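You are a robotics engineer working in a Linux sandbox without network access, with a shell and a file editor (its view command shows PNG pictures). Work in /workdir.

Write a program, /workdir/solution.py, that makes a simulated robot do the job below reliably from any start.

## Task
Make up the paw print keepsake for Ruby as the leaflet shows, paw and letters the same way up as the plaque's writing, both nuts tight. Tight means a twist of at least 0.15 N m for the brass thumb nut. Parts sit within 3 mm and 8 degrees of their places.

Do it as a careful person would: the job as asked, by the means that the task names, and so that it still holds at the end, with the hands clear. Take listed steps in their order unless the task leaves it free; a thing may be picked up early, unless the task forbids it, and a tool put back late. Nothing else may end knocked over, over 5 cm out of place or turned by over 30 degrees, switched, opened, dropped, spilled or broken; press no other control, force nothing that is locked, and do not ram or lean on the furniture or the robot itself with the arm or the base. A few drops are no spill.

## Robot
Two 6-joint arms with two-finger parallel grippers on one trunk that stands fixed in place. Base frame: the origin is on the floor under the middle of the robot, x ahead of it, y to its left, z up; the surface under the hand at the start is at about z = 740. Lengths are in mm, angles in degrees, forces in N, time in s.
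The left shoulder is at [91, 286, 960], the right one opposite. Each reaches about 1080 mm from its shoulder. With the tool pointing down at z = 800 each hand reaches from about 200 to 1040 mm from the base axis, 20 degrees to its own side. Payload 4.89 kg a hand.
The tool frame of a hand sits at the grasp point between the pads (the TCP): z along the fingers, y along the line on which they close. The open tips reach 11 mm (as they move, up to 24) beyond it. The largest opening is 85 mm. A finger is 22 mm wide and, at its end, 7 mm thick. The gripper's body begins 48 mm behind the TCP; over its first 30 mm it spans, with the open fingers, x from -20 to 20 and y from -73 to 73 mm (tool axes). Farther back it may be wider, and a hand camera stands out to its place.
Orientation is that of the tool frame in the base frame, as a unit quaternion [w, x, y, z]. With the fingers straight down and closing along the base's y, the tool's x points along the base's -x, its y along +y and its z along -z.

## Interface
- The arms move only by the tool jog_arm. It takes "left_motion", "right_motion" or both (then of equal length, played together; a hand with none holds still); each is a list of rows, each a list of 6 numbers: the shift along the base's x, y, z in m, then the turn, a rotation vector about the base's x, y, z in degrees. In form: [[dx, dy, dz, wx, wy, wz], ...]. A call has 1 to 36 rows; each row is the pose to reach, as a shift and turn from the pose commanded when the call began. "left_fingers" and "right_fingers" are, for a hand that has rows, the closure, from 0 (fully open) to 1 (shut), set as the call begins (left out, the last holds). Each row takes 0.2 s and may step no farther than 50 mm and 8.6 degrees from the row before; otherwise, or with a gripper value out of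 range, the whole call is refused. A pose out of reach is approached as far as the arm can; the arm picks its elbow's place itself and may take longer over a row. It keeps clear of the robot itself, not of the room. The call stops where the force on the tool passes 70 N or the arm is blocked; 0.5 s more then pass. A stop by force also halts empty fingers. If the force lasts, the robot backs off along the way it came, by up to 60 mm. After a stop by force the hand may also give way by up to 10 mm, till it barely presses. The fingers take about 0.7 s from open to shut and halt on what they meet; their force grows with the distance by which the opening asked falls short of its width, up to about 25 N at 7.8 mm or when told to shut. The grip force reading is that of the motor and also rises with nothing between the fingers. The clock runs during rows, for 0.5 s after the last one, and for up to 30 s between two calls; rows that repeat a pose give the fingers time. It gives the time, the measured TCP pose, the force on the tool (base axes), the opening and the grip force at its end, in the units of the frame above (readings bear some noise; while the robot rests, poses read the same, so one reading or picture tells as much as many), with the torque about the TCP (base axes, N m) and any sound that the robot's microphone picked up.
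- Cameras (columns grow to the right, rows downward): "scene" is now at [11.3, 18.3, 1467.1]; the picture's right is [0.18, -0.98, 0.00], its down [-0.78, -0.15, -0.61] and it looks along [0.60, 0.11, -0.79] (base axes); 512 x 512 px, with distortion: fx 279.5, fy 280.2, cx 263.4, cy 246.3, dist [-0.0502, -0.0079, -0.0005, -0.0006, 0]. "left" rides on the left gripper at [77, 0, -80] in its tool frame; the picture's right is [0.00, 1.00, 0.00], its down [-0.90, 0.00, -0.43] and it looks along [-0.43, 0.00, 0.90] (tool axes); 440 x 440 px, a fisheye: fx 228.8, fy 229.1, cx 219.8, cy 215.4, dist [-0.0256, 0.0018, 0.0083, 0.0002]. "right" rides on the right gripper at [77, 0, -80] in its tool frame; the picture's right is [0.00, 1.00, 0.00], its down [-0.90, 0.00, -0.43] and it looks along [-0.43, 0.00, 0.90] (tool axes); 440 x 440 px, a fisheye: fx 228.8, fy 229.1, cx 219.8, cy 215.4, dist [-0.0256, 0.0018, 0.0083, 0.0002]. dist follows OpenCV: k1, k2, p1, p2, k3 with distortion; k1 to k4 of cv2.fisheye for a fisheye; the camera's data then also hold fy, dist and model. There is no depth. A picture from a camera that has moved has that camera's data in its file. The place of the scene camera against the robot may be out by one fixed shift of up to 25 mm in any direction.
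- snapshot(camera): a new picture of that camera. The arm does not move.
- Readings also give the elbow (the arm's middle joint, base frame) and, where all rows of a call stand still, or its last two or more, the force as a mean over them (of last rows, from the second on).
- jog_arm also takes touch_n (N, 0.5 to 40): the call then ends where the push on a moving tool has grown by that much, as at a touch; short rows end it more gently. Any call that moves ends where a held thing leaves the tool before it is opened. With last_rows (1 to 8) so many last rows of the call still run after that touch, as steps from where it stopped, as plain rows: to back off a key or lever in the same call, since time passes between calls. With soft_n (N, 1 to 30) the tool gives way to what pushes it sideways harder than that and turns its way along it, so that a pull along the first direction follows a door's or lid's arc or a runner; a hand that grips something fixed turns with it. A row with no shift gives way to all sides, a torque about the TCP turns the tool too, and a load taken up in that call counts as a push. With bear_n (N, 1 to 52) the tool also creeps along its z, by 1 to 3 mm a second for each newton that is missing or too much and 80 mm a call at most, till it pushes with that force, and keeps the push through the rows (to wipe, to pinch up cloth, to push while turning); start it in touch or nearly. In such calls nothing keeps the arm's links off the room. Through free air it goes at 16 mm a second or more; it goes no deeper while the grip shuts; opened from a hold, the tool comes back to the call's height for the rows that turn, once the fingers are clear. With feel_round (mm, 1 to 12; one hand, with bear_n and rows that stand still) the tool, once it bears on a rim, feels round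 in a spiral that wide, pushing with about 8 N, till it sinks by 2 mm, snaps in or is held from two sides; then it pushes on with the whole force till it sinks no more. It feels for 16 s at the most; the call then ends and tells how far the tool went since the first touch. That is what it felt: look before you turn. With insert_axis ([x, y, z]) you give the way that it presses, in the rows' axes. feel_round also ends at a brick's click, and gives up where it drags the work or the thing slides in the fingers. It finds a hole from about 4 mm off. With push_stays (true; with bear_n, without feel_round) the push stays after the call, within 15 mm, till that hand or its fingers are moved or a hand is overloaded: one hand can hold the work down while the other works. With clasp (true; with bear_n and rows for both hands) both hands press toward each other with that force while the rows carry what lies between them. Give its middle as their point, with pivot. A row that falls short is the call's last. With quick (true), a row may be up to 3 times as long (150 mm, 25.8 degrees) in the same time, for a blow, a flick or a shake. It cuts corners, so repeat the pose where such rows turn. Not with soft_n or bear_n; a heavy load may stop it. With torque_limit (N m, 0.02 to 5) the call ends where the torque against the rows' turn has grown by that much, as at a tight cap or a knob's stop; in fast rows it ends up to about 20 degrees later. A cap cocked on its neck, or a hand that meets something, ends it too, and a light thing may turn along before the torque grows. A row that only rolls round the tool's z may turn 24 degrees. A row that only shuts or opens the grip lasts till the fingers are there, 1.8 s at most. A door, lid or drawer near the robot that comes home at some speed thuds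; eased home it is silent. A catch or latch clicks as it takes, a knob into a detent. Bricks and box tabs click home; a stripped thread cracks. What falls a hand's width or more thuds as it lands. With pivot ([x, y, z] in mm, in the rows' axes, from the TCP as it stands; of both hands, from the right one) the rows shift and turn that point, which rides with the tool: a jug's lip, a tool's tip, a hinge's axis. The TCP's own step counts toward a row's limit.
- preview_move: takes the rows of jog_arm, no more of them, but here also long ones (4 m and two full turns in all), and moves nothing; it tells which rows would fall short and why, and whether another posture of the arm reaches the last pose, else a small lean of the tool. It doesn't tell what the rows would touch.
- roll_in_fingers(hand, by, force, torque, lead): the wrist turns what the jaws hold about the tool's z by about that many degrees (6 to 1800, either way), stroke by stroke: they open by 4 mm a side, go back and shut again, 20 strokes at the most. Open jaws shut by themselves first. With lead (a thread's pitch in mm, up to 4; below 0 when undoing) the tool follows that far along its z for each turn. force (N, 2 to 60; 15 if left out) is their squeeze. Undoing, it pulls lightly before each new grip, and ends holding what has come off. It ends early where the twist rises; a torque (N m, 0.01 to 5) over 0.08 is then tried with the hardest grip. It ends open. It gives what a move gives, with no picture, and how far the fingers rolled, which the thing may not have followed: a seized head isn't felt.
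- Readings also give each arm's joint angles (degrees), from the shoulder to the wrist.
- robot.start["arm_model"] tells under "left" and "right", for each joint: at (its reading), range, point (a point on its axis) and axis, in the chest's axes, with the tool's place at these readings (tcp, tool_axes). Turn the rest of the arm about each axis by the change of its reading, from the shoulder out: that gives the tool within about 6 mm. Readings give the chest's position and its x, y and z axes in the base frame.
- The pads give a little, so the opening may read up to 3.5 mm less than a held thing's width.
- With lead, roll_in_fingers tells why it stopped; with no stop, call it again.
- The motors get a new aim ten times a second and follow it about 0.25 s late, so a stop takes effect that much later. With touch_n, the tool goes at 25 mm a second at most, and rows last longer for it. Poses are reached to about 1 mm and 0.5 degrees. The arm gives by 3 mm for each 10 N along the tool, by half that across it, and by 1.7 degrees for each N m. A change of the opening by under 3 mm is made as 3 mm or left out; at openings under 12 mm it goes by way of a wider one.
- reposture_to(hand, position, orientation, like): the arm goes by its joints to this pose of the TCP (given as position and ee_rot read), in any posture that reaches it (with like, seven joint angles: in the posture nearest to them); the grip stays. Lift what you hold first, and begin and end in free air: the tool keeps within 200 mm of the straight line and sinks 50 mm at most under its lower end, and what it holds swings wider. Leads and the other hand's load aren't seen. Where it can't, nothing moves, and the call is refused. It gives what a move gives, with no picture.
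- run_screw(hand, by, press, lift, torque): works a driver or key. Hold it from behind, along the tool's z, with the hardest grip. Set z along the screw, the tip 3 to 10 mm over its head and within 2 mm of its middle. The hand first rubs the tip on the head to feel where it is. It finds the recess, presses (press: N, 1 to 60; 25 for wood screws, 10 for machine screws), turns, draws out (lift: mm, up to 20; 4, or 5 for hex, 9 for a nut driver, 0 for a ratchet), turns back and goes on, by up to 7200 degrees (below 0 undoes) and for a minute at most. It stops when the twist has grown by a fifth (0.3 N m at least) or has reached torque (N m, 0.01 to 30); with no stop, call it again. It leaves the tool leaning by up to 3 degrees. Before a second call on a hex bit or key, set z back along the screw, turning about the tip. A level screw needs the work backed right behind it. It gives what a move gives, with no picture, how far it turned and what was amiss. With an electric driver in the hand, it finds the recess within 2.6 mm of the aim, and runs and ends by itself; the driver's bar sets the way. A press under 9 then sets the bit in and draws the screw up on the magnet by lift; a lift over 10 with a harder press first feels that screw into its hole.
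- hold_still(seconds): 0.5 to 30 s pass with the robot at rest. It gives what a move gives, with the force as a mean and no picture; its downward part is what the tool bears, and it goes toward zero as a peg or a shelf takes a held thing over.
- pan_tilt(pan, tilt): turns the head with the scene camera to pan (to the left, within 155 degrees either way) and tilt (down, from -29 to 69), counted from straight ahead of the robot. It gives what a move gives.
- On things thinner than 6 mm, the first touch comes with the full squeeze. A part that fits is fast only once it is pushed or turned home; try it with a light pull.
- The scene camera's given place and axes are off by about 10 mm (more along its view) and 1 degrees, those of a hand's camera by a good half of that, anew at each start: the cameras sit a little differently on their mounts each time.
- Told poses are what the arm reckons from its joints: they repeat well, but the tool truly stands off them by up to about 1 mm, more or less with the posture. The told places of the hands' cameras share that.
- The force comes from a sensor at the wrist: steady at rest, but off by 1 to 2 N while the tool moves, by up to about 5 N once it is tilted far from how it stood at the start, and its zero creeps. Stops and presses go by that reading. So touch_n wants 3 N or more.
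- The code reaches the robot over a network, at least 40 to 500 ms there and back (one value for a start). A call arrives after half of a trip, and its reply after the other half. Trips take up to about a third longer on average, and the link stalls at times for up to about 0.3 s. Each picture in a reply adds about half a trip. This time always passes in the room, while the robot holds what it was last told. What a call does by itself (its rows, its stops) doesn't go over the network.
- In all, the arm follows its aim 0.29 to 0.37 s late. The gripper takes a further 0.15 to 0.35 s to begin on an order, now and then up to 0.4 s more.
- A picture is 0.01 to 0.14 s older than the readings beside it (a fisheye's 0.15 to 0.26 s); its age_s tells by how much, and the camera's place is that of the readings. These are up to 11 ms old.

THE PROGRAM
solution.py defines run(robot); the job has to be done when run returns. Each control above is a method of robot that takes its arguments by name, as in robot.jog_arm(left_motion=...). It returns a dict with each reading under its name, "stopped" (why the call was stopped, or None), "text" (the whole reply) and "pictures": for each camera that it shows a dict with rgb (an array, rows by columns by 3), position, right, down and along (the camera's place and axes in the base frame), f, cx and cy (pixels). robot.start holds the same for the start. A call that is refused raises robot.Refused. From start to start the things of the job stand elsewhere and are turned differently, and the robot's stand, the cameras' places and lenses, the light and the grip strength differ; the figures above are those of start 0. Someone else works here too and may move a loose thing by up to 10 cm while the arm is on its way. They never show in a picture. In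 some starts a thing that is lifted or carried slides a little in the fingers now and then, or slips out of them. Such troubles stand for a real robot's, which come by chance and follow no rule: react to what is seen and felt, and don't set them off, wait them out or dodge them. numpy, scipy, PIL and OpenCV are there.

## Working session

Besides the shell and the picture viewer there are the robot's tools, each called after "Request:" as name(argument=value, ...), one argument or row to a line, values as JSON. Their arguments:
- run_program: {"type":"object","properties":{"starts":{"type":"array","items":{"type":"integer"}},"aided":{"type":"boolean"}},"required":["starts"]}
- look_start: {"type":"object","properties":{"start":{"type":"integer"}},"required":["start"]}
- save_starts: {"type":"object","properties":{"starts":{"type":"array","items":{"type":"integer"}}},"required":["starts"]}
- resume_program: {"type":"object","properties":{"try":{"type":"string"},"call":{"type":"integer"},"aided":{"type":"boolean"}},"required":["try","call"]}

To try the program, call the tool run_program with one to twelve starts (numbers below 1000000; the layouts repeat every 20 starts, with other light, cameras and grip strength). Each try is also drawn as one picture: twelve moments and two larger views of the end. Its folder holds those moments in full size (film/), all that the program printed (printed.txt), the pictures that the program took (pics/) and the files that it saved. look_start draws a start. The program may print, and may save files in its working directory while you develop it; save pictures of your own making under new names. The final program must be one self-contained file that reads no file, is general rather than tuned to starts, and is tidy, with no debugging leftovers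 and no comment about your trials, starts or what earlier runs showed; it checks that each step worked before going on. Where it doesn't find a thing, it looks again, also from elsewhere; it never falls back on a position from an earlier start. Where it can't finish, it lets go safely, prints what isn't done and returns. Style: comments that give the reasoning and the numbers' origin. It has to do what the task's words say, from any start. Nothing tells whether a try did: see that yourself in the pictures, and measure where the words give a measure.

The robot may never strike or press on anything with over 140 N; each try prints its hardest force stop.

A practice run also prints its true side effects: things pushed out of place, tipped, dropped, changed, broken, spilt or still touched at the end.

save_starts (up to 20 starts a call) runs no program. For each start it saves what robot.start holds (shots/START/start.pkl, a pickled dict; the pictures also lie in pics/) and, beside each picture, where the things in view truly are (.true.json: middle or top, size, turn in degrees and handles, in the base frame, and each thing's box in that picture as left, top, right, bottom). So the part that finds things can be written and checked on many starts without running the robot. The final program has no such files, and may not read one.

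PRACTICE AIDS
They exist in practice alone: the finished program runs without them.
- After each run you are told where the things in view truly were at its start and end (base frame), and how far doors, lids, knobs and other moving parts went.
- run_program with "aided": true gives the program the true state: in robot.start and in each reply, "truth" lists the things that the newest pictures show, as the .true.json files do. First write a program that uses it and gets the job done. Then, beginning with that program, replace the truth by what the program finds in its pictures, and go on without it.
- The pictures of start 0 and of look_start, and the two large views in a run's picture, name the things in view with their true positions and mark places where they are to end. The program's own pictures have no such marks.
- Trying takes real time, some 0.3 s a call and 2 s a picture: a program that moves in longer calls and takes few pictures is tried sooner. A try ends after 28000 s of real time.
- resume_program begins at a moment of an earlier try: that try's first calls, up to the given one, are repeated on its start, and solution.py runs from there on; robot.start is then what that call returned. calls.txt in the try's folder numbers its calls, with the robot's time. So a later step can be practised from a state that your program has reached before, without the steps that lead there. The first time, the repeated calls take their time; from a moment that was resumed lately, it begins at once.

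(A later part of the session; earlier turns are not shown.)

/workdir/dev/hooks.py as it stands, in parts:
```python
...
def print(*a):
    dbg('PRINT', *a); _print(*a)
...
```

```bash
cd /workdir; cut -c1-170 runs/025_start43/exp.txt
```

```text
start 963.5 tq -0.01 Fz 0.6 z 810.0 gap 42.3 q7 -92.6 nut 87.0 [784.0, 798.0] -91.0 None  {}
grip 965.5 tq 0.01 Fz 1.0 z 810.1 gap 26.9 q7 -92.6 nut 87.0 [784.0, 798.0] -91.0 None  {}
pre 968.8 tq 0.08 Fz 0.8 z 810.1 gap 26.2 q7 -74.9 nut 86.0 [784.0, 798.0] -91.0 None  {}
step0 970.1 tq 0.12 Fz 0.4 z 810.1 gap 25.9 q7 -73.9 nut 86.0 [784.0, 798.0] -91.0 None  {}
step1 971.4 tq 0.13 Fz 0.7 z 810.1 gap 25.9 q7 -73.0 nut 86.0 [784.0, 798.0] -91.0 None  {}
step2 972.6 tq 0.18 Fz 0.8 z 810.1 gap 25.9 q7 -71.9 nut 85.0 [784.0, 798.0] -91.0 None  {}
step3 973.9 tq 0.18 Fz 1.0 z 810.1 gap 25.9 q7 -71.1 nut 85.0 [784.0, 798.0] -91.0 None  {}
step4 975.2 tq 0.21 Fz 0.4 z 810.1 gap 25.9 q7 -69.9 nut 84.0 [784.0, 798.0] -91.0 None  {}
step5 976.5 tq 0.22 Fz 0.7 z 810.0 gap 26.2 q7 -69.2 nut 84.0 [784.0, 798.0] -91.0 None  {}
step6 977.7 tq 0.19 Fz 0.2 z 810.0 gap 26.2 q7 -68.0 nut 83.0 [784.0, 798.0] -91.0 None  {}
step7 979.0 tq 0.24 Fz 0.4 z 810.0 gap 26.2 q7 -67.0 nut 82.0 [784.0, 798.0] -91.0 None  {}
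step8 980.3 tq 0.21 Fz 0.6 z 810.0 gap 26.2 q7 -66.0 nut 81.0 [784.0, 798.0] -91.0 None  {}
step9 981.5 tq 0.03 Fz -0.1 z 809.9 gap 26.2 q7 -64.9 nut 80.0 [784.0, 798.0] -91.0 None  {}
step10 982.8 tq 0.02 Fz 0.3 z 809.9 gap 26.2 q7 -63.9 nut 79.0 [784.0, 798.0] -91.0 None  {}
step11 984.1 tq 0.03 Fz 0.2 z 809.9 gap 26.2 q7 -62.6 nut 78.0 [784.0, 798.0] -91.0 None  {}
step12 985.4 tq 0.03 Fz 0.9 z 809.9 gap 26.2 q7 -61.7 nut 77.0 [784.0, 798.0] -91.0 None  {}
step13 986.6 tq 0.01 Fz 0.6 z 809.9 gap 26.2 q7 -60.7 nut 76.0 [784.0, 798.0] -91.0 None  {}
step14 987.9 tq 0.03 Fz 0.4 z 809.9 gap 26.2 q7 -59.8 nut 75.0 [784.0, 798.0] -91.0 None  {}
step15 989.2 tq 0.13 Fz 0.2 z 809.9 gap 26.2 q7 -58.9 nut 74.0 [784.0, 798.0] -91.0 None  {}
step16 990.5 tq 0.3 Fz 1.5 z 809.9 gap 26.2 q7 -58.0 nut 74.0 [784.0, 798.0] -91.0 None  {}
step17 991.7 tq 0.04 Fz 0.5 z 809.9 gap 26.2 q7 -56.7 nut 73.0 [784.0, 798.0] -91.0 None  {}
step18 993.0 tq 0.03 Fz 0.6 z 809.9 gap 26.2 q7 -55.7 nut 72.0 [784.0, 798.0] -91.0 None  {}
step19 994.3 tq 0.03 Fz 1.0 z 809.9 gap 26.2 q7 -54.8 nut 71.0 [784.0, 798.0] -91.0 None  {}
step20 995.5 tq 0.02 Fz 0.6 z 809.9 gap 26.2 q7 -53.8 nut 70.0 [784.0, 798.0] -91.0 None  {}
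step21 996.8 tq 0.05 Fz 0.3 z 809.9 gap 26.2 q7 -52.8 nut 69.0 [784.0, 798.0] -91.0 None  {}
step22 998.1 tq 0.04 Fz 0.0 z 809.9 gap 26.2 q7 -51.6 nut 67.0 [784.0, 798.0] -91.0 None  {}
step23 999.3 tq 0.02 Fz -0.2 z 809.8 gap 26.2 q7 -50.7 nut 66.0 [784.0, 798.0] -91.0 None  {}
limit0.06 1001.8 tq 0.04 Fz 0.4 z 809.8 gap 26.2 q7 -42.9 nut 59.0 [784.0, 798.0] -91.0 None  {}
limit0.1 1004.2 tq 0.05 Fz 0.4 z 809.8 gap 26.2 q7 -34.8 nut 50.0 [784.0, 798.0] -91.0 None  {}
limit0.14 1006.7 tq 0.04 Fz 0.2 z 809.8 gap 26.2 q7 -26.6 nut 42.0 [784.0, 798.0] -91.0 None  {}
limit0.18 1009.2 tq 0.04 Fz 0.2 z 809.7 gap 26.2 q7 -19.0 nut 34.0 [784.0, 798.0] -91.0 None  {}
limit0.06 1011.6 tq 0.06 Fz 0.5 z 809.8 gap 26.2 q7 -15.3 nut 31.0 [784.0, 798.0] -91.0 None stopped in row 5 (right hand): the torque grew by  {'stopped in row 5 (right 
limit0.1 1012.6 tq -0.06 Fz 0.3 z 809.7 gap 26.2 q7 -15.1 nut 30.0 [784.0, 798.0] -91.0 None stopped in row 2 (right hand): the torque grew by  {'stopped in row 2 (right 
limit0.14 1013.8 tq -0.08 Fz -0.3 z 809.6 gap 26.2 q7 -15.0 nut 30.0 [784.0, 798.0] -91.0 None stopped in row 2 (right hand): the torque grew by  {'stopped in row 2 (righ
limit0.18 1014.9 tq -0.08 Fz 0.4 z 809.5 gap 26.2 q7 -14.9 nut 30.0 [784.0, 798.0] -91.0 None stopped in row 3 (right hand): the torque grew by  {'stopped in row 3 (right
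limit0.06 1016.0 tq -0.05 Fz 0.3 z 809.4 gap 26.2 q7 -14.7 nut 29.0 [784.0, 798.0] -92.0 None stopped in row 3 (right hand): the torque grew by  {'stopped in row 3 (right
limit0.1 1017.1 tq -0.07 Fz 0.3 z 809.4 gap 26.2 q7 -14.5 nut 29.0 [784.0, 798.0] -92.0 None stopped in row 3 (right hand): the torque grew by  {'stopped in row 3 (right 
limit0.14 1018.3 tq -0.05 Fz 1.3 z 809.3 gap 26.2 q7 -14.4 nut 29.0 [784.0, 798.0] -92.0 None stopped in row 3 (right hand): the torque grew by  {'stopped in row 3 (right
limit0.18 1019.5 tq -0.11 Fz 0.5 z 809.2 gap 26.2 q7 -14.0 nut 29.0 [784.0, 798.0] -92.0 None stopped in row 3 (right hand): the torque grew by  {'stopped in row 3 (right
limit0.06 1020.6 tq -0.04 Fz 0.3 z 809.2 gap 26.2 q7 -13.9 nut 29.0 [784.0, 798.0] -92.0 None stopped in row 3 (right hand): the torque grew by  {'stopped in row 3 (right
limit0.1 1021.7 tq -0.09 Fz 0.7 z 809.1 gap 26.2 q7 -13.7 nut 28.0 [784.0, 798.0] -92.0 None stopped in row 3 (right hand): the torque grew by  {'stopped in row 3 (right 
limit0.14 1022.9 tq -0.1 Fz 0.5 z 809.1 gap 26.2 q7 -13.5 nut 28.0 [784.0, 798.0] -92.0 None stopped in row 3 (right hand): the torque grew by  {'stopped in row 3 (right 
limit0.18 1024.0 tq -0.1 Fz 0.8 z 809.1 gap 26.2 q7 -13.2 nut 28.0 [784.0, 798.0] -92.0 None stopped in row 3 (right hand): the torque grew by  {'stopped in row 3 (right 
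limit0.06 1025.1 tq -0.1 Fz 0.6 z 809.1 gap 26.2 q7 -13.1 nut 28.0 [784.0, 798.0] -92.0 None stopped in row 2 (right hand): the torque grew by  {'stopped in row 2 (right 
limit0.1 1026.2 tq -0.11 Fz 0.2 z 809.1 gap 26.2 q7 -13.0 nut 28.0 [784.0, 798.0] -92.0 None stopped in row 2 (right hand): the torque grew by  {'stopped in row 2 (right 
limit0.14 1027.4 tq -0.1 Fz 0.1 z 809.2 gap 26.2 q7 -12.8 nut 27.0 [784.0, 798.0] -92.0 None stopped in row 3 (right hand): the torque grew by  {'stopped in row 3 (right 
limit0.18 1028.6 tq -0.02 Fz 0.0 z 809.2 gap 26.2 q7 -12.6 nut 27.0 [784.0, 798.0] -92.0 None stopped in row 3 (right hand): the torque grew by  {'stopped in row 3 (right
limit0.06 1029.7 tq -0.07 Fz 2.0 z 809.3 gap 26.2 q7 -12.4 nut 27.0 [784.0, 798.0] -92.0 None stopped in row 3 (right hand): the torque grew by  {'stopped in row 3 (right
limit0.1 1030.8 tq -0.11 Fz -0.1 z 809.3 gap 26.2 q7 -12.3 nut 27.0 [784.0, 798.0] -92.0 None stopped in row 3 (right hand): the torque grew by  {'stopped in row 3 (right
limit0.14 1032.0 tq -0.09 Fz -0.3 z 809.3 gap 26.2 q7 -12.1 nut 27.0 [784.0, 798.0] -92.0 None stopped in row 3 (right hand): the torque grew by  {'stopped in row 3 (righ
limit0.18 1033.1 tq -0.07 Fz -0.1 z 809.2 gap 26.2 q7 -11.7 nut 26.0 [784.0, 798.0] -92.0 None stopped in row 3 (right hand): the torque grew by  {'stopped in row 3 (righ
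limit0.06 1034.2 tq -0.11 Fz 0.4 z 809.0 gap 26.2 q7 -11.5 nut 26.0 [784.0, 798.0] -93.0 None stopped in row 2 (right hand): the torque grew by  {'stopped in row 2 (right
limit0.1 1035.3 tq -0.11 Fz -0.1 z 809.0 gap 26.2 q7 -11.4 nut 26.0 [784.0, 798.0] -93.0 None stopped in row 3 (right hand): the torque grew by  {'stopped in row 3 (right
limit0.14 1036.5 tq -0.12 Fz -0.1 z 809.0 gap 26.2 q7 -11.1 nut 26.0 [784.0, 798.0] -93.0 None stopped in row 3 (right hand): the torque grew by  {'stopped in row 3 (righ
limit0.18 1037.7 tq -0.07 Fz -0.1 z 809.0 gap 26.2 q7 -10.9 nut 25.0 [784.0, 798.0] -93.0 None stopped in row 3 (right hand): the torque grew by  {'stopped in row 3 (righ
limit0.06 1038.8 tq -0.11 Fz -0.1 z 808.9 gap 26.2 q7 -10.7 nut 25.0 [784.0, 798.0] -93.0 None stopped in row 3 (right hand): the torque grew by  {'stopped in row 3 (righ
limit0.1 1039.9 tq -0.06 Fz 0.2 z 808.8 gap 26.2 q7 -10.5 nut 25.0 [784.0, 798.0] -93.0 None stopped in row 3 (right hand): the torque grew by  {'stopped in row 3 (right 
limit0.14 1041.1 tq -0.08 Fz 0.6 z 808.8 gap 26.2 q7 -10.4 nut 25.0 [784.0, 798.0] -93.0 None stopped in row 3 (right hand): the torque grew by  {'stopped in row 3 (right
limit0.18 1042.3 tq -0.11 Fz 0.0 z 808.7 gap 26.2 q7 -10.2 nut 25.0 [784.0, 798.0] -93.0 None stopped in row 3 (right hand): the torque grew by  {'stopped in row 3 (right
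limit0.06 1043.4 tq -0.08 Fz 2.7 z 808.5 gap 26.2 q7 -10.0 nut 24.0 [784.0, 798.0] -93.0 None stopped in row 3 (right hand): the torque grew by  {'stopped in row 3 (right
limit0.1 1044.5 tq -0.11 Fz 0.2 z 808.4 gap 26.2 q7 -9.8 nut 24.0 [784.0, 798.0] -93.0 None stopped in row 3 (right hand): the torque grew by  {'stopped in row 3 (right h
limit0.14 1045.7 tq -0.12 Fz 1.3 z 808.4 gap 26.2 q7 -9.6 nut 24.0 [784.0, 798.0] -93.0 None stopped in row 3 (right hand): the torque grew by  {'stopped in row 3 (right 
limit0.18 1046.9 tq -0.08 Fz 2.4 z 808.3 gap 26.2 q7 -9.4 nut 24.0 [784.0, 798.0] -93.0 None stopped in row 3 (right hand): the torque grew by  {'stopped in row 3 (right 
limit0.06 1048.0 tq -0.13 Fz 0.3 z 808.2 gap 26.2 q7 -9.1 nut 24.0 [784.0, 798.0] -93.0 None stopped in row 3 (right hand): the torque grew by  {'stopped in row 3 (right 
limit0.1 1049.2 tq -0.12 Fz -0.2 z 808.1 gap 25.9 q7 -8.9 nut 23.0 [784.0, 798.0] -93.0 None stopped in row 3 (right hand): the torque grew by  {'stopped in row 3 (right 
limit0.14 1050.3 tq -0.15 Fz -0.1 z 808.1 gap 26.2 q7 -8.7 nut 23.0 [784.0, 798.0] -93.0 None stopped in row 3 (right hand): the torque grew by  {'stopped in row 3 (right
limit0.18 1051.5 tq -0.15 Fz 0.7 z 807.8 gap 26.2 q7 -8.5 nut 23.0 [784.0, 798.0] -93.0 None stopped in row 3 (right hand): the torque grew by  {'stopped in row 3 (right 
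limit0.06 1052.6 tq -0.09 Fz -0.2 z 807.6 gap 25.9 q7 -8.2 nut 23.0 [784.0, 798.0] -93.0 None stopped in row 3 (right hand): the torque grew by  {'stopped in row 3 (right
limit0.1 1053.8 tq -0.11 Fz 3.4 z 807.5 gap 25.9 q7 -8.0 nut 22.0 [784.0, 798.0] -93.0 None stopped in row 3 (right hand): the torque grew by  {'stopped in row 3 (right h
limit0.14 1055.0 tq -0.12 Fz 0.6 z 807.3 gap 25.9 q7 -7.9 nut 22.0 [784.0, 798.0] -93.0 None stopped in row 3 (right hand): the torque grew by  {'stopped in row 3 (right 
limit0.18 1058.0 tq -0.12 Fz 0.2 z 807.3 gap 26.2 q7 -2.2 nut 17.0 [784.0, 798.0] -94.0 None stopped in row 8 (right hand): the torque grew by  {'stopped in row 8 (right 
limit0.06 1059.2 tq -0.11 Fz -0.1 z 807.3 gap 26.2 q7 -1.8 nut 17.0 [784.0, 798.0] -94.0 None stopped in row 3 (right hand): the torque grew by  {'stopped in row 3 (right
limit0.1 1060.4 tq -0.12 Fz 0.0 z 807.3 gap 26.2 q7 -1.3 nut 16.0 [784.0, 798.0] -94.0 None stopped in row 3 (right hand): the torque grew by  {'stopped in row 3 (right h
limit0.14 1062.9 tq -0.04 Fz 0.3 z 807.3 gap 26.2 q7 2.2 nut 13.0 [784.0, 798.0] -94.0 None stopped in row 5 (right hand): the torque grew by  {'stopped in row 5 (right h
limit0.18 1064.7 tq -0.05 Fz -0.4 z 807.3 gap 26.2 q7 4.8 nut 10.0 [784.0, 798.0] -94.0 None stopped in row 4 (right hand): the torque grew by  {'stopped in row 4 (right 
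limit0.06 1065.8 tq -0.12 Fz -0.3 z 807.3 gap 26.2 q7 5.2 nut 10.0 [784.0, 798.0] -94.0 None stopped in row 3 (right hand): the torque grew by  {'stopped in row 3 (right 
limit0.1 1067.0 tq -0.09 Fz 0.2 z 807.3 gap 26.2 q7 5.5 nut 10.0 [784.0, 798.0] -94.0 None stopped in row 3 (right hand): the torque grew by  {'stopped in row 3 (right ha
limit0.14 1068.2 tq -0.09 Fz 0.1 z 807.3 gap 26.2 q7 5.8 nut 10.0 [784.0, 798.0] -94.0 None stopped in row 3 (right hand): the torque grew by  {'stopped in row 3 (right h
limit0.18 1069.4 tq -0.06 Fz 0.1 z 807.3 gap 26.2 q7 6.1 nut 10.0 [784.0, 798.0] -94.0 None stopped in row 3 (right hand): the torque grew by  {'stopped in row 3 (right h
limit0.06 1070.5 tq -0.08 Fz 0.2 z 807.3 gap 26.2 q7 6.4 nut 9.0 [784.0, 798.0] -94.0 None stopped in row 3 (right hand): the torque grew by  {'stopped in row 3 (right ha
limit0.1 1071.7 tq -0.09 Fz -0.1 z 807.3 gap 26.2 q7 6.6 nut 9.0 [784.0, 798.0] -94.0 None stopped in row 3 (right hand): the torque grew by  {'stopped in row 3 (right ha
limit0.14 1072.9 tq -0.09 Fz -0.1 z 807.3 gap 26.2 q7 6.8 nut 9.0 [784.0, 798.0] -94.0 None stopped in row 3 (right hand): the torque grew by  {'stopped in row 3 (right h
limit0.18 1074.1 tq -0.1 Fz -0.1 z 807.4 gap 26.2 q7 7.1 nut 9.0 [784.0, 798.0] -94.0 None stopped in row 3 (right hand): the torque grew by  {'stopped in row 3 (right ha
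limit0.06 1075.2 tq -0.07 Fz -0.2 z 807.4 gap 26.2 q7 7.3 nut 9.0 [784.0, 798.0] -94.0 None stopped in row 3 (right hand): the torque grew by  {'stopped in row 3 (right h
limit0.1 1076.4 tq -0.07 Fz -0.2 z 807.4 gap 26.2 q7 7.5 nut 9.0 [784.0, 798.0] -94.0 None stopped in row 3 (right hand): the torque grew by  {'stopped in row 3 (right ha
limit0.14 1077.5 tq -0.07 Fz 0.1 z 807.4 gap 26.2 q7 7.6 nut 8.0 [784.0, 798.0] -94.0 None stopped in row 3 (right hand): the torque grew by  {'stopped in row 3 (right ha
limit0.18 1078.7 tq -0.05 Fz 0.0 z 807.4 gap 26.2 q7 7.8 nut 8.0 [784.0, 798.0] -94.0 None stopped in row 3 (right hand): the torque grew by  {'stopped in row 3 (right ha
limit0.06 1079.8 tq -0.05 Fz -0.3 z 807.4 gap 26.2 q7 8.0 nut 8.0 [784.0, 798.0] -94.0 None stopped in row 3 (right hand): the torque grew by  {'stopped in row 3 (right h
limit0.1 1081.0 tq -0.07 Fz 0.2 z 807.4 gap 26.2 q7 8.2 nut 8.0 [784.0, 798.0] -94.0 None stopped in row 3 (right hand): the torque grew by  {'stopped in row 3 (right han
limit0.14 1082.1 tq -0.08 Fz -0.1 z 807.2 gap 26.2 q7 8.4 nut 8.0 [784.0, 798.0] -94.0 None stopped in row 3 (right hand): the torque grew by  {'stopped in row 3 (right h
limit0.18 1083.3 tq -0.09 Fz 0.3 z 807.2 gap 26.2 q7 8.6 nut 8.0 [784.0, 798.0] -94.0 None stopped in row 3 (right hand): the torque grew by  {'stopped in row 3 (right ha
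limit0.06 1084.4 tq -0.07 Fz 0.0 z 807.2 gap 26.2 q7 8.8 nut 7.0 [784.0, 798.0] -94.0 None stopped in row 3 (right hand): the torque grew by  {'stopped in row 3 (right ha
limit0.1 1085.6 tq -0.07 Fz 0.2 z 807.1 gap 26.2 q7 9.1 nut 7.0 [784.0, 798.0] -94.0 None stopped in row 3 (right hand): the torque grew by  {'stopped in row 3 (right han
limit0.14 1086.7 tq -0.05 Fz 0.2 z 807.1 gap 26.2 q7 9.1 nut 7.0 [784.0, 798.0] -94.0 None stopped in row 3 (right hand): the torque grew by  {'stopped in row 3 (right ha
limit0.18 1087.8 tq -0.06 Fz 0.4 z 807.1 gap 26.2 q7 9.4 nut 7.0 [784.0, 798.0] -94.0 None stopped in row 3 (right hand): the torque grew by  {'stopped in row 3 (right ha
limit0.06 1088.9 tq -0.04 Fz 0.0 z 807.1 gap 26.2 q7 9.6 nut 7.0 [784.0, 798.0] -94.0 None stopped in row 3 (right hand): the torque grew by  {'stopped in row 3 (right ha
limit0.1 1090.0 tq -0.05 Fz -0.1 z 807.1 gap 26.2 q7 9.7 nut 7.0 [784.0, 798.0] -94.0 None stopped in row 3 (right hand): the torque grew by  {'stopped in row 3 (right ha
limit0.14 1091.2 tq -0.05 Fz -0.3 z 807.1 gap 26.2 q7 9.8 nut 7.0 [784.0, 798.0] -94.0 None stopped in row 2 (right hand): the torque grew by  {'stopped in row 2 (right h
limit0.18 1092.3 tq -0.05 Fz -0.5 z 807.1 gap 26.2 q7 9.9 nut 7.0 [784.0, 798.0] -94.0 None stopped in row 3 (right hand): the torque grew by  {'stopped in row 3 (right h
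limit0.06 1093.4 tq -0.05 Fz -0.4 z 807.1 gap 26.2 q7 9.9 nut 7.0 [784.0, 798.0] -94.0 None stopped in row 2 (right hand): the torque grew by  {'stopped in row 2 (right h
limit0.1 1094.5 tq -0.07 Fz -0.2 z 807.1 gap 26.2 q7 10.1 nut 7.0 [784.0, 798.0] -94.0 None stopped in row 3 (right hand): the torque grew by  {'stopped in row 3 (right h
limit0.14 1095.7 tq -0.06 Fz -0.2 z 807.1 gap 26.2 q7 10.2 nut 7.0 [784.0, 798.0] -94.0 None stopped in row 3 (right hand): the torque grew by  {'stopped in row 3 (right 
< truncated lines 103-188 >
..., 798.0] -96.0 None stopped in row 3 (right hand): the torque grew by  {'stopped in row 3 (right 
limit0.1 1198.0 tq -0.16 Fz -0.3 z 807.1 gap 25.9 q7 37.6 nut 4.0 [784.0, 798.0] -96.0 None stopped in row 3 (right hand): the torque grew by  {'stopped in row 3 (right h
limit0.14 1199.2 tq -0.17 Fz -0.2 z 807.1 gap 25.9 q7 37.9 nut 5.0 [784.0, 798.0] -96.0 None stopped in row 3 (right hand): the torque grew by  {'stopped in row 3 (right 
limit0.18 1200.5 tq -0.15 Fz -0.3 z 807.1 gap 25.9 q7 39.0 nut 4.0 [784.0, 798.0] -96.0 None stopped in row 3 (right hand): the torque grew by  {'stopped in row 3 (right 
limit0.06 1201.7 tq -0.15 Fz -0.5 z 807.1 gap 25.9 q7 39.3 nut 4.0 [784.0, 798.0] -96.0 None stopped in row 3 (right hand): the torque grew by  {'stopped in row 3 (right 
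limit0.1 1202.9 tq -0.04 Fz -0.1 z 807.1 gap 25.9 q7 39.5 nut 4.0 [784.0, 798.0] -96.0 None stopped in row 3 (right hand): the torque grew by  {'stopped in row 3 (right h
limit0.14 1204.1 tq -0.15 Fz -0.1 z 807.1 gap 25.9 q7 39.8 nut 4.0 [784.0, 798.0] -96.0 None stopped in row 3 (right hand): the torque grew by  {'stopped in row 3 (right 
limit0.18 1205.3 tq -0.12 Fz -0.6 z 807.1 gap 25.9 q7 40.1 nut 4.0 [784.0, 798.0] -96.0 None stopped in row 3 (right hand): the torque grew by  {'stopped in row 3 (right 
limit0.06 1206.4 tq -0.12 Fz -0.6 z 807.1 gap 25.9 q7 40.4 nut 4.0 [784.0, 798.0] -96.0 None stopped in row 3 (right hand): the torque grew by  {'stopped in row 3 (right 
limit0.1 1207.6 tq -0.1 Fz -0.5 z 807.1 gap 25.9 q7 40.7 nut 4.0 [784.0, 798.0] -96.0 None stopped in row 3 (right hand): the torque grew by  {'stopped in row 3 (right ha
limit0.14 1208.8 tq -0.12 Fz -0.2 z 807.1 gap 25.9 q7 41.0 nut 4.0 [784.0, 798.0] -96.0 None stopped in row 3 (right hand): the torque grew by  {'stopped in row 3 (right 
limit0.18 1210.0 tq -0.11 Fz -0.2 z 807.1 gap 25.9 q7 41.2 nut 4.0 [784.0, 798.0] -96.0 None stopped in row 3 (right hand): the torque grew by  {'stopped in row 3 (right 
limit0.06 1211.1 tq -0.11 Fz 0.0 z 807.1 gap 26.2 q7 41.5 nut 4.0 [784.0, 798.0] -97.0 None stopped in row 3 (right hand): the torque grew by  {'stopped in row 3 (right h
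limit0.1 1212.3 tq -0.09 Fz 0.2 z 807.1 gap 26.2 q7 41.7 nut 4.0 [784.0, 798.0] -97.0 None stopped in row 3 (right hand): the torque grew by  {'stopped in row 3 (right ha
limit0.14 1213.5 tq -0.11 Fz -0.4 z 807.1 gap 26.2 q7 42.0 nut 4.0 [784.0, 798.0] -97.0 None stopped in row 3 (right hand): the torque grew by  {'stopped in row 3 (right 
limit0.18 1214.6 tq -0.09 Fz 0.0 z 807.4 gap 26.2 q7 42.2 nut 3.0 [784.0, 798.0] -97.0 None stopped in row 3 (right hand): the torque grew by  {'stopped in row 3 (right h
limit0.06 1215.7 tq -0.08 Fz -0.2 z 807.4 gap 26.2 q7 42.4 nut 3.0 [784.0, 798.0] -97.0 None stopped in row 3 (right hand): the torque grew by  {'stopped in row 3 (right 
limit0.1 1216.9 tq -0.08 Fz 0.1 z 807.4 gap 26.2 q7 42.6 nut 3.0 [784.0, 798.0] -97.0 None stopped in row 3 (right hand): the torque grew by  {'stopped in row 3 (right ha
limit0.14 1218.0 tq -0.09 Fz 0.3 z 807.4 gap 26.2 q7 42.7 nut 3.0 [784.0, 798.0] -97.0 None stopped in row 3 (right hand): the torque grew by  {'stopped in row 3 (right h
limit0.18 1219.2 tq -0.1 Fz 0.3 z 807.4 gap 26.2 q7 42.9 nut 3.0 [784.0, 798.0] -97.0 None stopped in row 3 (right hand): the torque grew by  {'stopped in row 3 (right ha
limit0.06 1220.3 tq -0.08 Fz 0.3 z 807.2 gap 26.2 q7 43.2 nut 3.0 [784.0, 798.0] -97.0 None stopped in row 3 (right hand): the torque grew by  {'stopped in row 3 (right h
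limit0.1 1221.5 tq -0.09 Fz 0.0 z 807.2 gap 26.2 q7 43.4 nut 3.0 [784.0, 798.0] -97.0 None stopped in row 3 (right hand): the torque grew by  {'stopped in row 3 (right ha
limit0.14 1222.7 tq -0.09 Fz -0.2 z 807.2 gap 26.2 q7 43.6 nut 3.0 [784.0, 798.0] -97.0 None stopped in row 3 (right hand): the torque grew by  {'stopped in row 3 (right 
limit0.18 1223.8 tq -0.09 Fz 0.2 z 807.2 gap 26.2 q7 43.8 nut 3.0 [784.0, 798.0] -97.0 None stopped in row 3 (right hand): the torque grew by  {'stopped in row 3 (right h
limit0.06 1224.9 tq -0.07 Fz 0.1 z 807.2 gap 26.2 q7 44.0 nut 3.0 [784.0, 798.0] -97.0 None stopped in row 2 (right hand): the torque grew by  {'stopped in row 2 (right h
limit0.1 1226.0 tq -0.08 Fz 0.0 z 807.1 gap 26.2 q7 44.1 nut 3.0 [784.0, 798.0] -97.0 None stopped in row 2 (right hand): the torque grew by  {'stopped in row 2 (right ha
limit0.14 1227.2 tq -0.09 Fz 0.1 z 807.1 gap 26.2 q7 44.3 nut 3.0 [784.0, 798.0] -97.0 None stopped in row 3 (right hand): the torque grew by  {'stopped in row 3 (right h
limit0.18 1228.3 tq -0.12 Fz 0.1 z 807.1 gap 26.2 q7 44.6 nut 3.0 [784.0, 798.0] -97.0 None stopped in row 3 (right hand): the torque grew by  {'stopped in row 3 (right h
limit0.06 1229.5 tq -0.12 Fz 0.1 z 807.1 gap 26.2 q7 44.8 nut 3.0 [784.0, 798.0] -97.0 None stopped in row 3 (right hand): the torque grew by  {'stopped in row 3 (right h
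limit0.1 1230.6 tq -0.03 Fz -0.1 z 807.1 gap 26.2 q7 44.9 nut 3.0 [784.0, 798.0] -97.0 None stopped in row 2 (right hand): the torque grew by  {'stopped in row 2 (right h
limit0.14 1231.7 tq -0.11 Fz -0.1 z 807.1 gap 26.2 q7 45.2 nut 3.0 [784.0, 798.0] -97.0 None stopped in row 2 (right hand): the torque grew by  {'stopped in row 2 (right 
limit0.18 1232.9 tq -0.13 Fz 0.3 z 807.1 gap 26.2 q7 45.4 nut 3.0 [784.0, 798.0] -97.0 None stopped in row 3 (right hand): the torque grew by  {'stopped in row 3 (right h
limit0.06 1234.0 tq -0.13 Fz 0.1 z 807.2 gap 26.2 q7 45.7 nut 3.0 [784.0, 798.0] -97.0 None stopped in row 3 (right hand): the torque grew by  {'stopped in row 3 (right h
limit0.1 1235.2 tq -0.14 Fz 0.2 z 807.2 gap 26.2 q7 46.0 nut 3.0 [784.0, 798.0] -97.0 None stopped in row 3 (right hand): the torque grew by  {'stopped in row 3 (right ha
limit0.14 1236.4 tq -0.15 Fz 0.4 z 807.2 gap 26.2 q7 46.3 nut 3.0 [784.0, 798.0] -97.0 None stopped in row 3 (right hand): the torque grew by  {'stopped in row 3 (right h
limit0.18 1237.6 tq -0.15 Fz 0.4 z 807.2 gap 26.2 q7 46.6 nut 3.0 [784.0, 798.0] -97.0 None stopped in row 3 (right hand): the torque grew by  {'stopped in row 3 (right h
limit0.06 1238.7 tq -0.14 Fz 0.3 z 807.2 gap 26.2 q7 46.9 nut 3.0 [784.0, 798.0] -97.0 None stopped in row 3 (right hand): the torque grew by  {'stopped in row 3 (right h
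limit0.1 1239.9 tq -0.14 Fz 0.3 z 807.2 gap 26.9 q7 47.2 nut 3.0 [784.0, 798.0] -97.0 None stopped in row 3 (right hand): the torque grew by  {'stopped in row 3 (right ha
limit0.14 1241.1 tq -0.15 Fz 0.0 z 807.2 gap 26.9 q7 47.5 nut 3.0 [784.0, 798.0] -97.0 None stopped in row 3 (right hand): the torque grew by  {'stopped in row 3 (right h
limit0.18 1242.3 tq -0.15 Fz 0.2 z 807.2 gap 26.9 q7 47.8 nut 3.0 [784.0, 798.0] -97.0 None stopped in row 3 (right hand): the torque grew by  {'stopped in row 3 (right h
limit0.06 1243.4 tq -0.14 Fz -0.1 z 807.2 gap 26.9 q7 48.2 nut 3.0 [784.0, 798.0] -97.0 None stopped in row 3 (right hand): the torque grew by  {'stopped in row 3 (right 
limit0.1 1244.6 tq -0.13 Fz 0.3 z 807.2 gap 26.9 q7 48.4 nut 3.0 [784.0, 798.0] -98.0 None stopped in row 3 (right hand): the torque grew by  {'stopped in row 3 (right ha
limit0.14 1245.8 tq -0.16 Fz 0.2 z 807.2 gap 26.9 q7 48.8 nut 3.0 [784.0, 798.0] -98.0 None stopped in row 3 (right hand): the torque grew by  {'stopped in row 3 (right h
limit0.18 1247.0 tq -0.17 Fz 0.4 z 807.0 gap 26.9 q7 49.5 nut 3.0 [784.0, 798.0] -98.0 None stopped in row 3 (right hand): the torque grew by  {'stopped in row 3 (right h
limit0.06 1248.2 tq -0.15 Fz 0.6 z 807.0 gap 26.9 q7 49.9 nut 3.0 [784.0, 798.0] -98.0 None stopped in row 3 (right hand): the torque grew by  {'stopped in row 3 (right h
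limit0.1 1249.4 tq -0.14 Fz 0.4 z 807.0 gap 26.9 q7 50.2 nut 3.0 [784.0, 798.0] -98.0 None stopped in row 3 (right hand): the torque grew by  {'stopped in row 3 (right ha
limit0.14 1250.6 tq -0.15 Fz 0.4 z 807.0 gap 26.9 q7 50.5 nut 3.0 [784.0, 798.0] -98.0 None stopped in row 3 (right hand): the torque grew by  {'stopped in row 3 (right h
limit0.18 1251.8 tq -0.15 Fz 0.3 z 807.0 gap 26.9 q7 51.3 nut 3.0 [784.0, 798.0] -98.0 None stopped in row 3 (right hand): the torque grew by  {'stopped in row 3 (right h
limit0.06 1253.0 tq -0.15 Fz 0.2 z 807.0 gap 26.9 q7 51.4 nut 3.0 [784.0, 798.0] -98.0 None stopped in row 3 (right hand): the torque grew by  {'stopped in row 3 (right h
limit0.1 1254.2 tq -0.14 Fz 0.3 z 806.9 gap 26.9 q7 51.8 nut 2.0 [784.0, 798.0] -98.0 None stopped in row 3 (right hand): the torque grew by  {'stopped in row 3 (right ha
limit0.14 1255.4 tq -0.15 Fz 0.0 z 806.9 gap 26.9 q7 52.1 nut 3.0 [784.0, 798.0] -98.0 None stopped in row 3 (right hand): the torque grew by  {'stopped in row 3 (right h
limit0.18 1256.6 tq -0.16 Fz 0.1 z 807.0 gap 26.9 q7 52.8 nut 3.0 [784.0, 798.0] -98.0 None stopped in row 3 (right hand): the torque grew by  {'stopped in row 3 (right h
limit0.06 1257.7 tq -0.16 Fz 0.4 z 806.9 gap 26.9 q7 53.0 nut 3.0 [784.0, 798.0] -98.0 None stopped in row 2 (right hand): the torque grew by  {'stopped in row 2 (right h
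limit0.1 1259.0 tq -0.14 Fz 0.5 z 806.9 gap 26.9 q7 53.4 nut 2.0 [784.0, 798.0] -98.0 None stopped in row 3 (right hand): the torque grew by  {'stopped in row 3 (right ha
limit0.14 1260.2 tq -0.17 Fz 0.3 z 807.0 gap 26.9 q7 53.7 nut 3.0 [784.0, 798.0] -98.0 None stopped in row 3 (right hand): the torque grew by  {'stopped in row 3 (right h
limit0.18 1261.5 tq -0.16 Fz -0.1 z 807.0 gap 26.9 q7 54.9 nut 2.0 [784.0, 798.0] -98.0 None stopped in row 3 (right hand): the torque grew by  {'stopped in row 3 (right 
limit0.06 1262.7 tq -0.15 Fz 0.4 z 807.1 gap 26.9 q7 55.2 nut 3.0 [784.0, 798.0] -98.0 None stopped in row 3 (right hand): the torque grew by  {'stopped in row 3 (right h
limit0.1 1263.9 tq -0.16 Fz 0.1 z 807.1 gap 26.9 q7 55.5 nut 2.0 [784.0, 798.0] -98.0 None stopped in row 3 (right hand): the torque grew by  {'stopped in row 3 (right ha
limit0.14 1265.1 tq -0.17 Fz 0.1 z 807.1 gap 26.9 q7 55.8 nut 3.0 [784.0, 798.0] -98.0 None stopped in row 3 (right hand): the torque grew by  {'stopped in row 3 (right h
limit0.18 1266.4 tq -0.16 Fz 0.1 z 807.1 gap 26.9 q7 56.7 nut 3.0 [784.0, 798.0] -98.0 None stopped in row 4 (right hand): the torque grew by  {'stopped in row 4 (right h
limit0.06 1267.5 tq -0.22 Fz 0.2 z 807.1 gap 26.9 q7 57.2 nut 2.0 [784.0, 798.0] -98.0 None stopped in row 2 (right hand): the torque grew by  {'stopped in row 2 (right h
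limit0.1 1268.8 tq -0.19 Fz 0.6 z 807.1 gap 26.9 q7 57.7 nut 2.0 [784.0, 798.0] -98.0 None stopped in row 3 (right hand): the torque grew by  {'stopped in row 3 (right ha
limit0.14 1270.0 tq -0.24 Fz -0.2 z 807.1 gap 26.9 q7 58.6 nut 3.0 [784.0, 798.0] -98.0 None stopped in row 3 (right hand): the torque grew by  {'stopped in row 3 (right 
limit0.18 1271.4 tq -0.2 Fz 0.1 z 807.0 gap 26.9 q7 59.2 nut 3.0 [784.0, 798.0] -98.0 None stopped in row 4 (right hand): the torque grew by  {'stopped in row 4 (right ha
limit0.06 1272.5 tq -0.21 Fz 0.0 z 807.0 gap 26.9 q7 59.7 nut 3.0 [784.0, 798.0] -98.0 None stopped in row 3 (right hand): the torque grew by  {'stopped in row 3 (right h
limit0.1 1273.8 tq -0.19 Fz 0.0 z 807.0 gap 26.9 q7 60.1 nut 2.0 [784.0, 798.0] -98.0 None stopped in row 3 (right hand): the torque grew by  {'stopped in row 3 (right ha
limit0.14 1275.0 tq -0.22 Fz 0.2 z 807.0 gap 26.9 q7 60.7 nut 2.0 [784.0, 798.0] -98.0 None stopped in row 3 (right hand): the torque grew by  {'stopped in row 3 (right h
limit0.18 1276.3 tq -0.19 Fz 0.2 z 807.0 gap 26.9 q7 61.5 nut 2.0 [784.0, 798.0] -98.0 None stopped in row 3 (right hand): the torque grew by  {'stopped in row 3 (right h
limit0.06 1277.4 tq -0.21 Fz 0.1 z 807.0 gap 26.9 q7 62.0 nut 2.0 [784.0, 798.0] -98.0 None stopped in row 3 (right hand): the torque grew by  {'stopped in row 3 (right h
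limit0.1 1278.7 tq -0.17 Fz 0.4 z 807.0 gap 26.9 q7 62.4 nut 3.0 [784.0, 798.0] -98.0 None stopped in row 3 (right hand): the torque grew by  {'stopped in row 3 (right ha
limit0.14 1280.0 tq -0.18 Fz 0.0 z 807.2 gap 26.9 q7 63.4 nut 3.0 [784.0, 798.0] -98.0 None stopped in row 3 (right hand): the torque grew by  {'stopped in row 3 (right h
limit0.18 1281.3 tq -0.16 Fz 0.2 z 807.2 gap 26.2 q7 64.4 nut 2.0 [784.0, 798.0] -98.0 None stopped in row 3 (right hand): the torque grew by  {'stopped in row 3 (right h
limit0.06 1282.5 tq -0.17 Fz 0.6 z 807.3 gap 26.2 q7 64.9 nut 3.0 [784.0, 798.0] -98.0 None stopped in row 3 (right hand): the torque grew by  {'stopped in row 3 (right h
limit0.1 1283.7 tq -0.15 Fz -0.1 z 807.3 gap 26.2 q7 65.0 nut 4.0 [784.0, 798.0] -98.0 None stopped in row 3 (right hand): the torque grew by  {'stopped in row 3 (right h
limit0.14 1285.3 tq -0.13 Fz 0.1 z 807.3 gap 26.2 q7 67.4 nut 3.0 [784.0, 798.0] -98.0 None stopped in row 4 (right hand): the torque grew by  {'stopped in row 4 (right h
limit0.18 1286.8 tq -0.12 Fz 0.2 z 807.2 gap 25.9 q7 69.3 nut 3.0 [784.0, 798.0] -98.0 None stopped in row 4 (right hand): the torque grew by  {'stopped in row 4 (right h
limit0.06 1288.0 tq -0.14 Fz 0.0 z 807.2 gap 25.9 q7 69.8 nut 3.0 [784.0, 798.0] -98.0 None stopped in row 3 (right hand): the torque grew by  {'stopped in row 3 (right h
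limit0.1 1289.2 tq -0.14 Fz 0.2 z 807.2 gap 25.9 q7 70.2 nut 3.0 [784.0, 798.0] -98.0 None stopped in row 3 (right hand): the torque grew by  {'stopped in row 3 (right ha
limit0.14 1290.4 tq -0.15 Fz 0.1 z 807.2 gap 25.9 q7 71.0 nut 3.0 [784.0, 798.0] -98.0 None stopped in row 3 (right hand): the torque grew by  {'stopped in row 3 (right h
limit0.18 1291.8 tq -0.15 Fz 0.0 z 807.2 gap 25.9 q7 71.9 nut 3.0 [784.0, 798.0] -98.0 None stopped in row 4 (right hand): the torque grew by  {'stopped in row 4 (right h
limit0.06 1293.0 tq -0.15 Fz -0.1 z 807.2 gap 25.9 q7 72.2 nut 3.0 [784.0, 798.0] -98.0 None stopped in row 3 (right hand): the torque grew by  {'stopped in row 3 (right 
limit0.1 1294.2 tq -0.16 Fz 0.1 z 807.2 gap 26.2 q7 73.0 nut 3.0 [784.0, 798.0] -98.0 None stopped in row 3 (right hand): the torque grew by  {'stopped in row 3 (right ha
limit0.14 1295.5 tq -0.13 Fz 0.6 z 807.2 gap 26.2 q7 73.6 nut 2.0 [784.0, 798.0] -98.0 None stopped in row 3 (right hand): the torque grew by  {'stopped in row 3 (right h
limit0.18 1296.7 tq -0.14 Fz 0.2 z 807.3 gap 26.2 q7 73.8 nut 2.0 [784.0, 798.0] -98.0 None stopped in row 3 (right hand): the torque grew by  {'stopped in row 3 (right h
limit0.06 1297.8 tq -0.13 Fz 0.1 z 807.3 gap 26.2 q7 74.1 nut 2.0 [784.0, 798.0] -98.0 None stopped in row 3 (right hand): the torque grew by  {'stopped in row 3 (right h
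limit0.1 1299.0 tq -0.12 Fz 0.1 z 807.3 gap 26.2 q7 74.4 nut 2.0 [784.0, 798.0] -98.0 None stopped in row 3 (right hand): the torque grew by  {'stopped in row 3 (right ha
limit0.14 1300.2 tq -0.12 Fz -0.2 z 807.3 gap 26.2 q7 74.6 nut 2.0 [784.0, 798.0] -98.0 None stopped in row 3 (right hand): the torque grew by  {'stopped in row 3 (right 
limit0.18 1301.4 tq -0.1 Fz 0.3 z 807.3 gap 26.2 q7 74.9 nut 2.0 [784.0, 798.0] -98.0 None stopped in row 3 (right hand): the torque grew by  {'stopped in row 3 (right ha
```

```bash
cd /workdir; cat > solution.py <<'E'
import numpy as np
def run(robot):
    out=open('exp.txt','w')
    heads={l.split(':')[0] for l in robot.start['text'].split('\n')}
    tot=[0,None]
    def nut():
        s=robot.snapshot(camera='right')
        n=sorted([t for t in s['truth'] if 'nut' in t['name']],key=lambda t:t['centre'][1])[0]; p=[t for t in s['truth'] if 'plaque' in t['name']][0]
        a=n['yaw']-p['yaw']
        if tot[1] is not None: tot[0]+=(tot[1]-a+180)%360-180
        tot[1]=a
        return tot[0],n['foot_top_z'][0],p['yaw']
    def odd(r):
        for l in r['text'].split('\n'):
            if l.split(':')[0] not in heads: print('   TEXT',l[:200],file=out)
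    z=[0]*6
    nut()
    for k in range(9):
        r=robot.jog_arm(right_motion=[z]*3,right_fingers=1.0); odd(r)
        tq=[]
        for i in range(18):
            r=robot.jog_arm(right_motion=[[0,0,0,0,0,-2.5],[0,0,0,0,0,-5],[0,0,0,0,0,-5]]); odd(r); tq.append(int(round(100*r['right_torque'][2])))
        print(k,nut(),tq,r['right_finger_gap'],file=out,flush=True)
        r=robot.jog_arm(right_motion=[z]*3,right_fingers=0.5); odd(r)
        r=robot.jog_arm(right_motion=[[0,0,0,0,0,15*(i+1)] for i in range(6)]+[[0,0,0,0,0,90]]); odd(r)
E
```

```text
(no output)
```

Request:
resume_program(
  try="022_start43",
  call=383,
  aided=true,
)

```text
start 43: the program ran to its end; ended at 1247 s after 199 calls; force stops 0; side effects: keepsake pane is still touched; picture: runs/026_start43/film.png
truly, at the start (base frame, mm): oak plaque middle [876.0, 137.0, 767.0], turned -7.0 degrees; paw cast middle [955.0, 470.0, 752.0], turned -90.0 degrees; red letter block middle [840.0, 370.0, 753.0], turned -82.0 degrees; yellow letter block middle [845.0, 492.0, 753.0], turned -96.0 degrees; green letter block middle [950.0, 372.0, 753.0], turned -100.0 degrees; blue letter block middle [870.0, 430.0, 753.0], turned -85.0 degrees; acrylic pane middle [960.0, -140.0, 758.0], turned -87.0 degrees; spacer sleeve middle [849.0, -50.0, 752.0], turned -87.0 degrees; spacer sleeve middle [852.0, -110.0, 752.0], turned -87.0 degrees; brass thumb nut middle [855.0, -175.0, 751.0], turned -87.0 degrees; brass thumb nut middle [858.0, -237.0, 751.0], turned -87.0 degrees; keepsake parts tray middle [898.0, -143.0, 747.0], turned -87.0 degrees
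truly, at the end (base frame, mm): oak plaque middle [640.0, 146.0, 767.0], turned -92.0 degrees; paw cast middle [642.0, 212.0, 761.0], turned -91.0 degrees; red letter block middle [640.0, 158.0, 762.0], turned -92.0 degrees; yellow letter block middle [640.0, 127.0, 762.0], turned -91.0 degrees; green letter block middle [639.0, 95.0, 762.0], turned -92.0 degrees; blue letter block middle [638.0, 64.0, 762.0], turned -92.0 degrees; acrylic pane middle [640.0, 146.0, 780.0], turned -91.0 degrees; spacer sleeve middle [637.0, 33.0, 767.0], turned 109.0 degrees; spacer sleeve middle [643.0, 261.0, 768.0], turned -88.0 degrees; brass thumb nut middle [637.0, 32.0, 791.0], turned -121.0 degrees; brass thumb nut middle [643.0, 260.0, 791.0], turned -90.0 degrees; keepsake parts tray middle [898.0, -143.0, 747.0], turned -87.0 degrees; keepsake parts tray middle [900.0, 430.0, 746.0], turned -90.0 degrees
```

```bash
cd /workdir; cut -c1-200 runs/026_start43/exp.txt | head -30
```

```text
0 (65.0, 784.0, -91.0) [11, 10, 1, 13, 21, 2, 18, 3, 3, 4, 2, 6, 6, 6, 8, 7, 6, 9] 26.9
1 (129.0, 784.0, -91.0) [19, 14, 8, -2, 21, 7, 5, 8, 7, 7, 7, 7, 9, 9, 8, 12, 9, 10] 26.2
2 (205.0, 784.0, -92.0) [11, 6, 12, 12, 12, 14, 11, 14, 17, 14, 15, 17, 16, 15, 18, 18, 4, 2] 26.9
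3 (207.0, 783.0, -92.0) [7, -2, 17, 11, 21, 13, 8, 3, 9, 29, 21, 15, 7, 4, 11, 29, 20, 16] 26.9
4 (207.0, 783.0, -92.0) [8, 3, 12, 30, 15, 11, 9, 4, 11, 30, 22, 16, 10, 4, 9, 30, 21, 16] 26.9
5 (207.0, 783.0, -91.0) [8, 3, 13, 30, 17, 16, 7, 3, 9, 30, 20, 15, 9, 3, 9, 30, 20, 13] 26.9
6 (207.0, 783.0, -91.0) [3, 4, 12, 30, 10, 14, 10, 4, 8, 26, 21, 15, 7, 1, 9, 30, 21, 16] 26.9
7 (207.0, 783.0, -92.0) [9, 4, 10, 29, 22, 15, 10, 4, 10, 29, 20, 15, 9, 3, 9, 29, 20, 15] 26.9
8 (207.0, 783.0, -92.0) [9, 3, 10, 28, 21, 14, 9, 4, 7, 26, 18, 13, 9, 2, 9, 30, 19, 12] 26.9
```

```bash
cd /workdir; grep -h SOUND runs/*/dbg.txt | head -3; cat > dev/exp_twist.py <<'E'
import numpy as np
def run(robot):
    out=open('exp.txt','w')
    heads={l.split(':')[0] for l in robot.start['text'].split('\n')}
    tot=[0,None]
    def nut():
        s=robot.snapshot(camera=SIDE)
        n=sorted([t for t in s['truth'] if 'nut' in t['name']],key=lambda t:t['centre'][1])[0 if SIDE=='right' else -1]; p=[t for t in s['truth'] if 'plaque' in t['name']][0]
        a=n['yaw']-p['yaw']
        if tot[1] is not None: tot[0]+=(tot[1]-a+180)%360-180
        tot[1]=a
        return tot[0],n['foot_top_z'][0],p['yaw']
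    def jog(rows,f=None):
        r=robot.jog_arm(**{SIDE+'_motion':[[0,0,0,0,0,a] for a in rows]},**({} if f is None else {SIDE+'_fingers':f}))
        for l in r['text'].split('\n'):
            if l.split(':')[0] not in heads: print('   TEXT',l[:200],file=out)
        return r
    nut(); at=0
    for k,s in enumerate(PLAN):
        want=0 if s>0 else -90
        if want!=at: jog([(want-at)*(i+1)/6 for i in range(6)]+[want-at]); at=want
        r=jog([0]*3,1.0)
        tq=[]
        for i in range(18):
            r=jog([-2.5*s,-5*s,-5*s]); tq.append(int(round(100*r[SIDE+'_torque'][2])))
        at-=90*s
        print(k,s,nut(),tq,r[SIDE+'_finger_gap'],file=out,flush=True)
        jog([0]*3,0.5)
E
(cat dev/exp_twist.py; echo "SIDE='right'; PLAN=[1,1,1,-1,-1,-1,-1,1,1,1,1,1,1]") > solution.py
```

```text
(no output)
```

Request:
resume_program(
  try="022_start43",
  call=383,
  aided=true,
)

```text
start 43: the program ran to its end; ended at 1360 s after 284 calls; force stops 0; side effects: keepsake pane is still touched; picture: runs/027_start43/film.png
truly, at the start (base frame, mm): oak plaque middle [876.0, 137.0, 767.0], turned -7.0 degrees; paw cast middle [955.0, 470.0, 752.0], turned -90.0 degrees; red letter block middle [840.0, 370.0, 753.0], turned -82.0 degrees; yellow letter block middle [845.0, 492.0, 753.0], turned -96.0 degrees; green letter block middle [950.0, 372.0, 753.0], turned -100.0 degrees; blue letter block middle [870.0, 430.0, 753.0], turned -85.0 degrees; acrylic pane middle [960.0, -140.0, 758.0], turned -87.0 degrees; spacer sleeve middle [849.0, -50.0, 752.0], turned -87.0 degrees; spacer sleeve middle [852.0, -110.0, 752.0], turned -87.0 degrees; brass thumb nut middle [855.0, -175.0, 751.0], turned -87.0 degrees; brass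 thumb nut middle [858.0, -237.0, 751.0], turned -87.0 degrees; keepsake parts tray middle [898.0, -143.0, 747.0], turned -87.0 degrees
truly, at the end (base frame, mm): oak plaque middle [640.0, 146.0, 767.0], turned -91.0 degrees; paw cast middle [642.0, 212.0, 761.0], turned -91.0 degrees; red letter block middle [641.0, 158.0, 762.0], turned -92.0 degrees; yellow letter block middle [640.0, 127.0, 762.0], turned -91.0 degrees; green letter block middle [639.0, 95.0, 762.0], turned -92.0 degrees; blue letter block middle [638.0, 64.0, 762.0], turned -91.0 degrees; acrylic pane middle [640.0, 146.0, 780.0], turned -91.0 degrees; spacer sleeve middle [637.0, 33.0, 767.0], turned 109.0 degrees; spacer sleeve middle [643.0, 261.0, 768.0], turned -88.0 degrees; brass thumb nut middle [637.0, 32.0, 791.0], turned -119.0 degrees; brass thumb nut middle [643.0, 260.0, 791.0], turned -90.0 degrees; keepsake parts tray middle [898.0, -143.0, 747.0], turned -87.0 degrees; keepsake parts tray middle [900.0, 430.0, 746.0], turned -90.0 degrees
```

```bash
cd /workdir; cut -c1-200 runs/027_start43/exp.txt | head -30; sed -n 439,443p runs/022_start43/calls.txt; (cat dev/exp_twist.py; echo "SIDE='left'; PLAN=[1,1,1,1,-1,-1,1,1,1,1]") > solution.py
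```

```text
0 1 (68.0, 784.0, -91.0) [14, 8, 0, 14, 21, 2, 2, 3, 5, 6, 2, 7, 4, 4, 5, 7, 9, 8] 26.2
1 1 (157.0, 784.0, -91.0) [6, 7, 7, 8, 9, 7, 7, 11, 8, 9, 10, 7, 10, 13, 11, 11, 11, 13] 26.2
2 1 (207.0, 783.0, -92.0) [6, 13, 15, 16, 15, 16, 17, 15, 10, 8, -1, 12, 18, 18, 19, 22, 21, 15] 26.9
3 -1 (136.0, 784.0, -90.0) [-13, 8, -16, -8, -25, -18, -15, -17, -15, -14, -14, -14, -14, -12, -15, -15, -12, -12] 26.2
4 -1 (46.0, 784.0, -90.0) [-10, -12, -12, -12, -12, -13, -10, -10, -9, -11, -7, -9, -9, -9, -8, -7, -7, -8] 26.2
5 -1 (-45.0, 784.0, -90.0) [-4, -6, -7, -7, -7, -7, -6, -7, -6, -6, -6, -6, -6, -4, -4, -5, -5, -5] 26.2
6 -1 (-135.0, 784.0, -90.0) [-4, -5, -4, -6, -5, -5, -5, -6, -5, -5, -5, -5, -5, -5, -4, -5, -4, -4] 26.2
7 1 (-45.0, 784.0, -90.0) [0, 0, 0, -1, 0, -1, 0, -1, 0, 0, 0, 0, -1, 1, -1, -2, -1, -1] 26.2
8 1 (39.0, 784.0, -91.0) [-2, -2, 0, 0, -1, 0, 0, 6, 9, 16, 23, 2, 1, 4, 0, 3, 5, 3] 26.2
9 1 (126.0, 784.0, -92.0) [3, 2, 4, 4, 5, 5, 6, 6, 5, 7, 6, 6, 6, 8, 10, 8, 9, 8] 26.2
10 1 (188.0, 784.0, -92.0) [8, 10, 10, 10, 12, 14, 13, 12, 11, 12, 13, 14, 15, 9, 5, -2, 13, 16] 26.2
11 1 (206.0, 783.0, -91.0) [9, 17, 15, 23, 17, 8, 5, -3, 15, 23, 17, 9, 5, -6, 14, 23, 19, 11] 26.9
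12 1 (206.0, 783.0, -91.0) [1, -3, 19, 22, 16, 10, 4, -4, 17, 22, 18, 12, 6, -7, 14, 22, 18, 10] 26.9
439 1132.1 s jog_arm
440 1134.9 s jog_arm
441 1136.2 s jog_arm
442 1143.7 s roll_in_fingers
443 1147.0 s jog_arm
```

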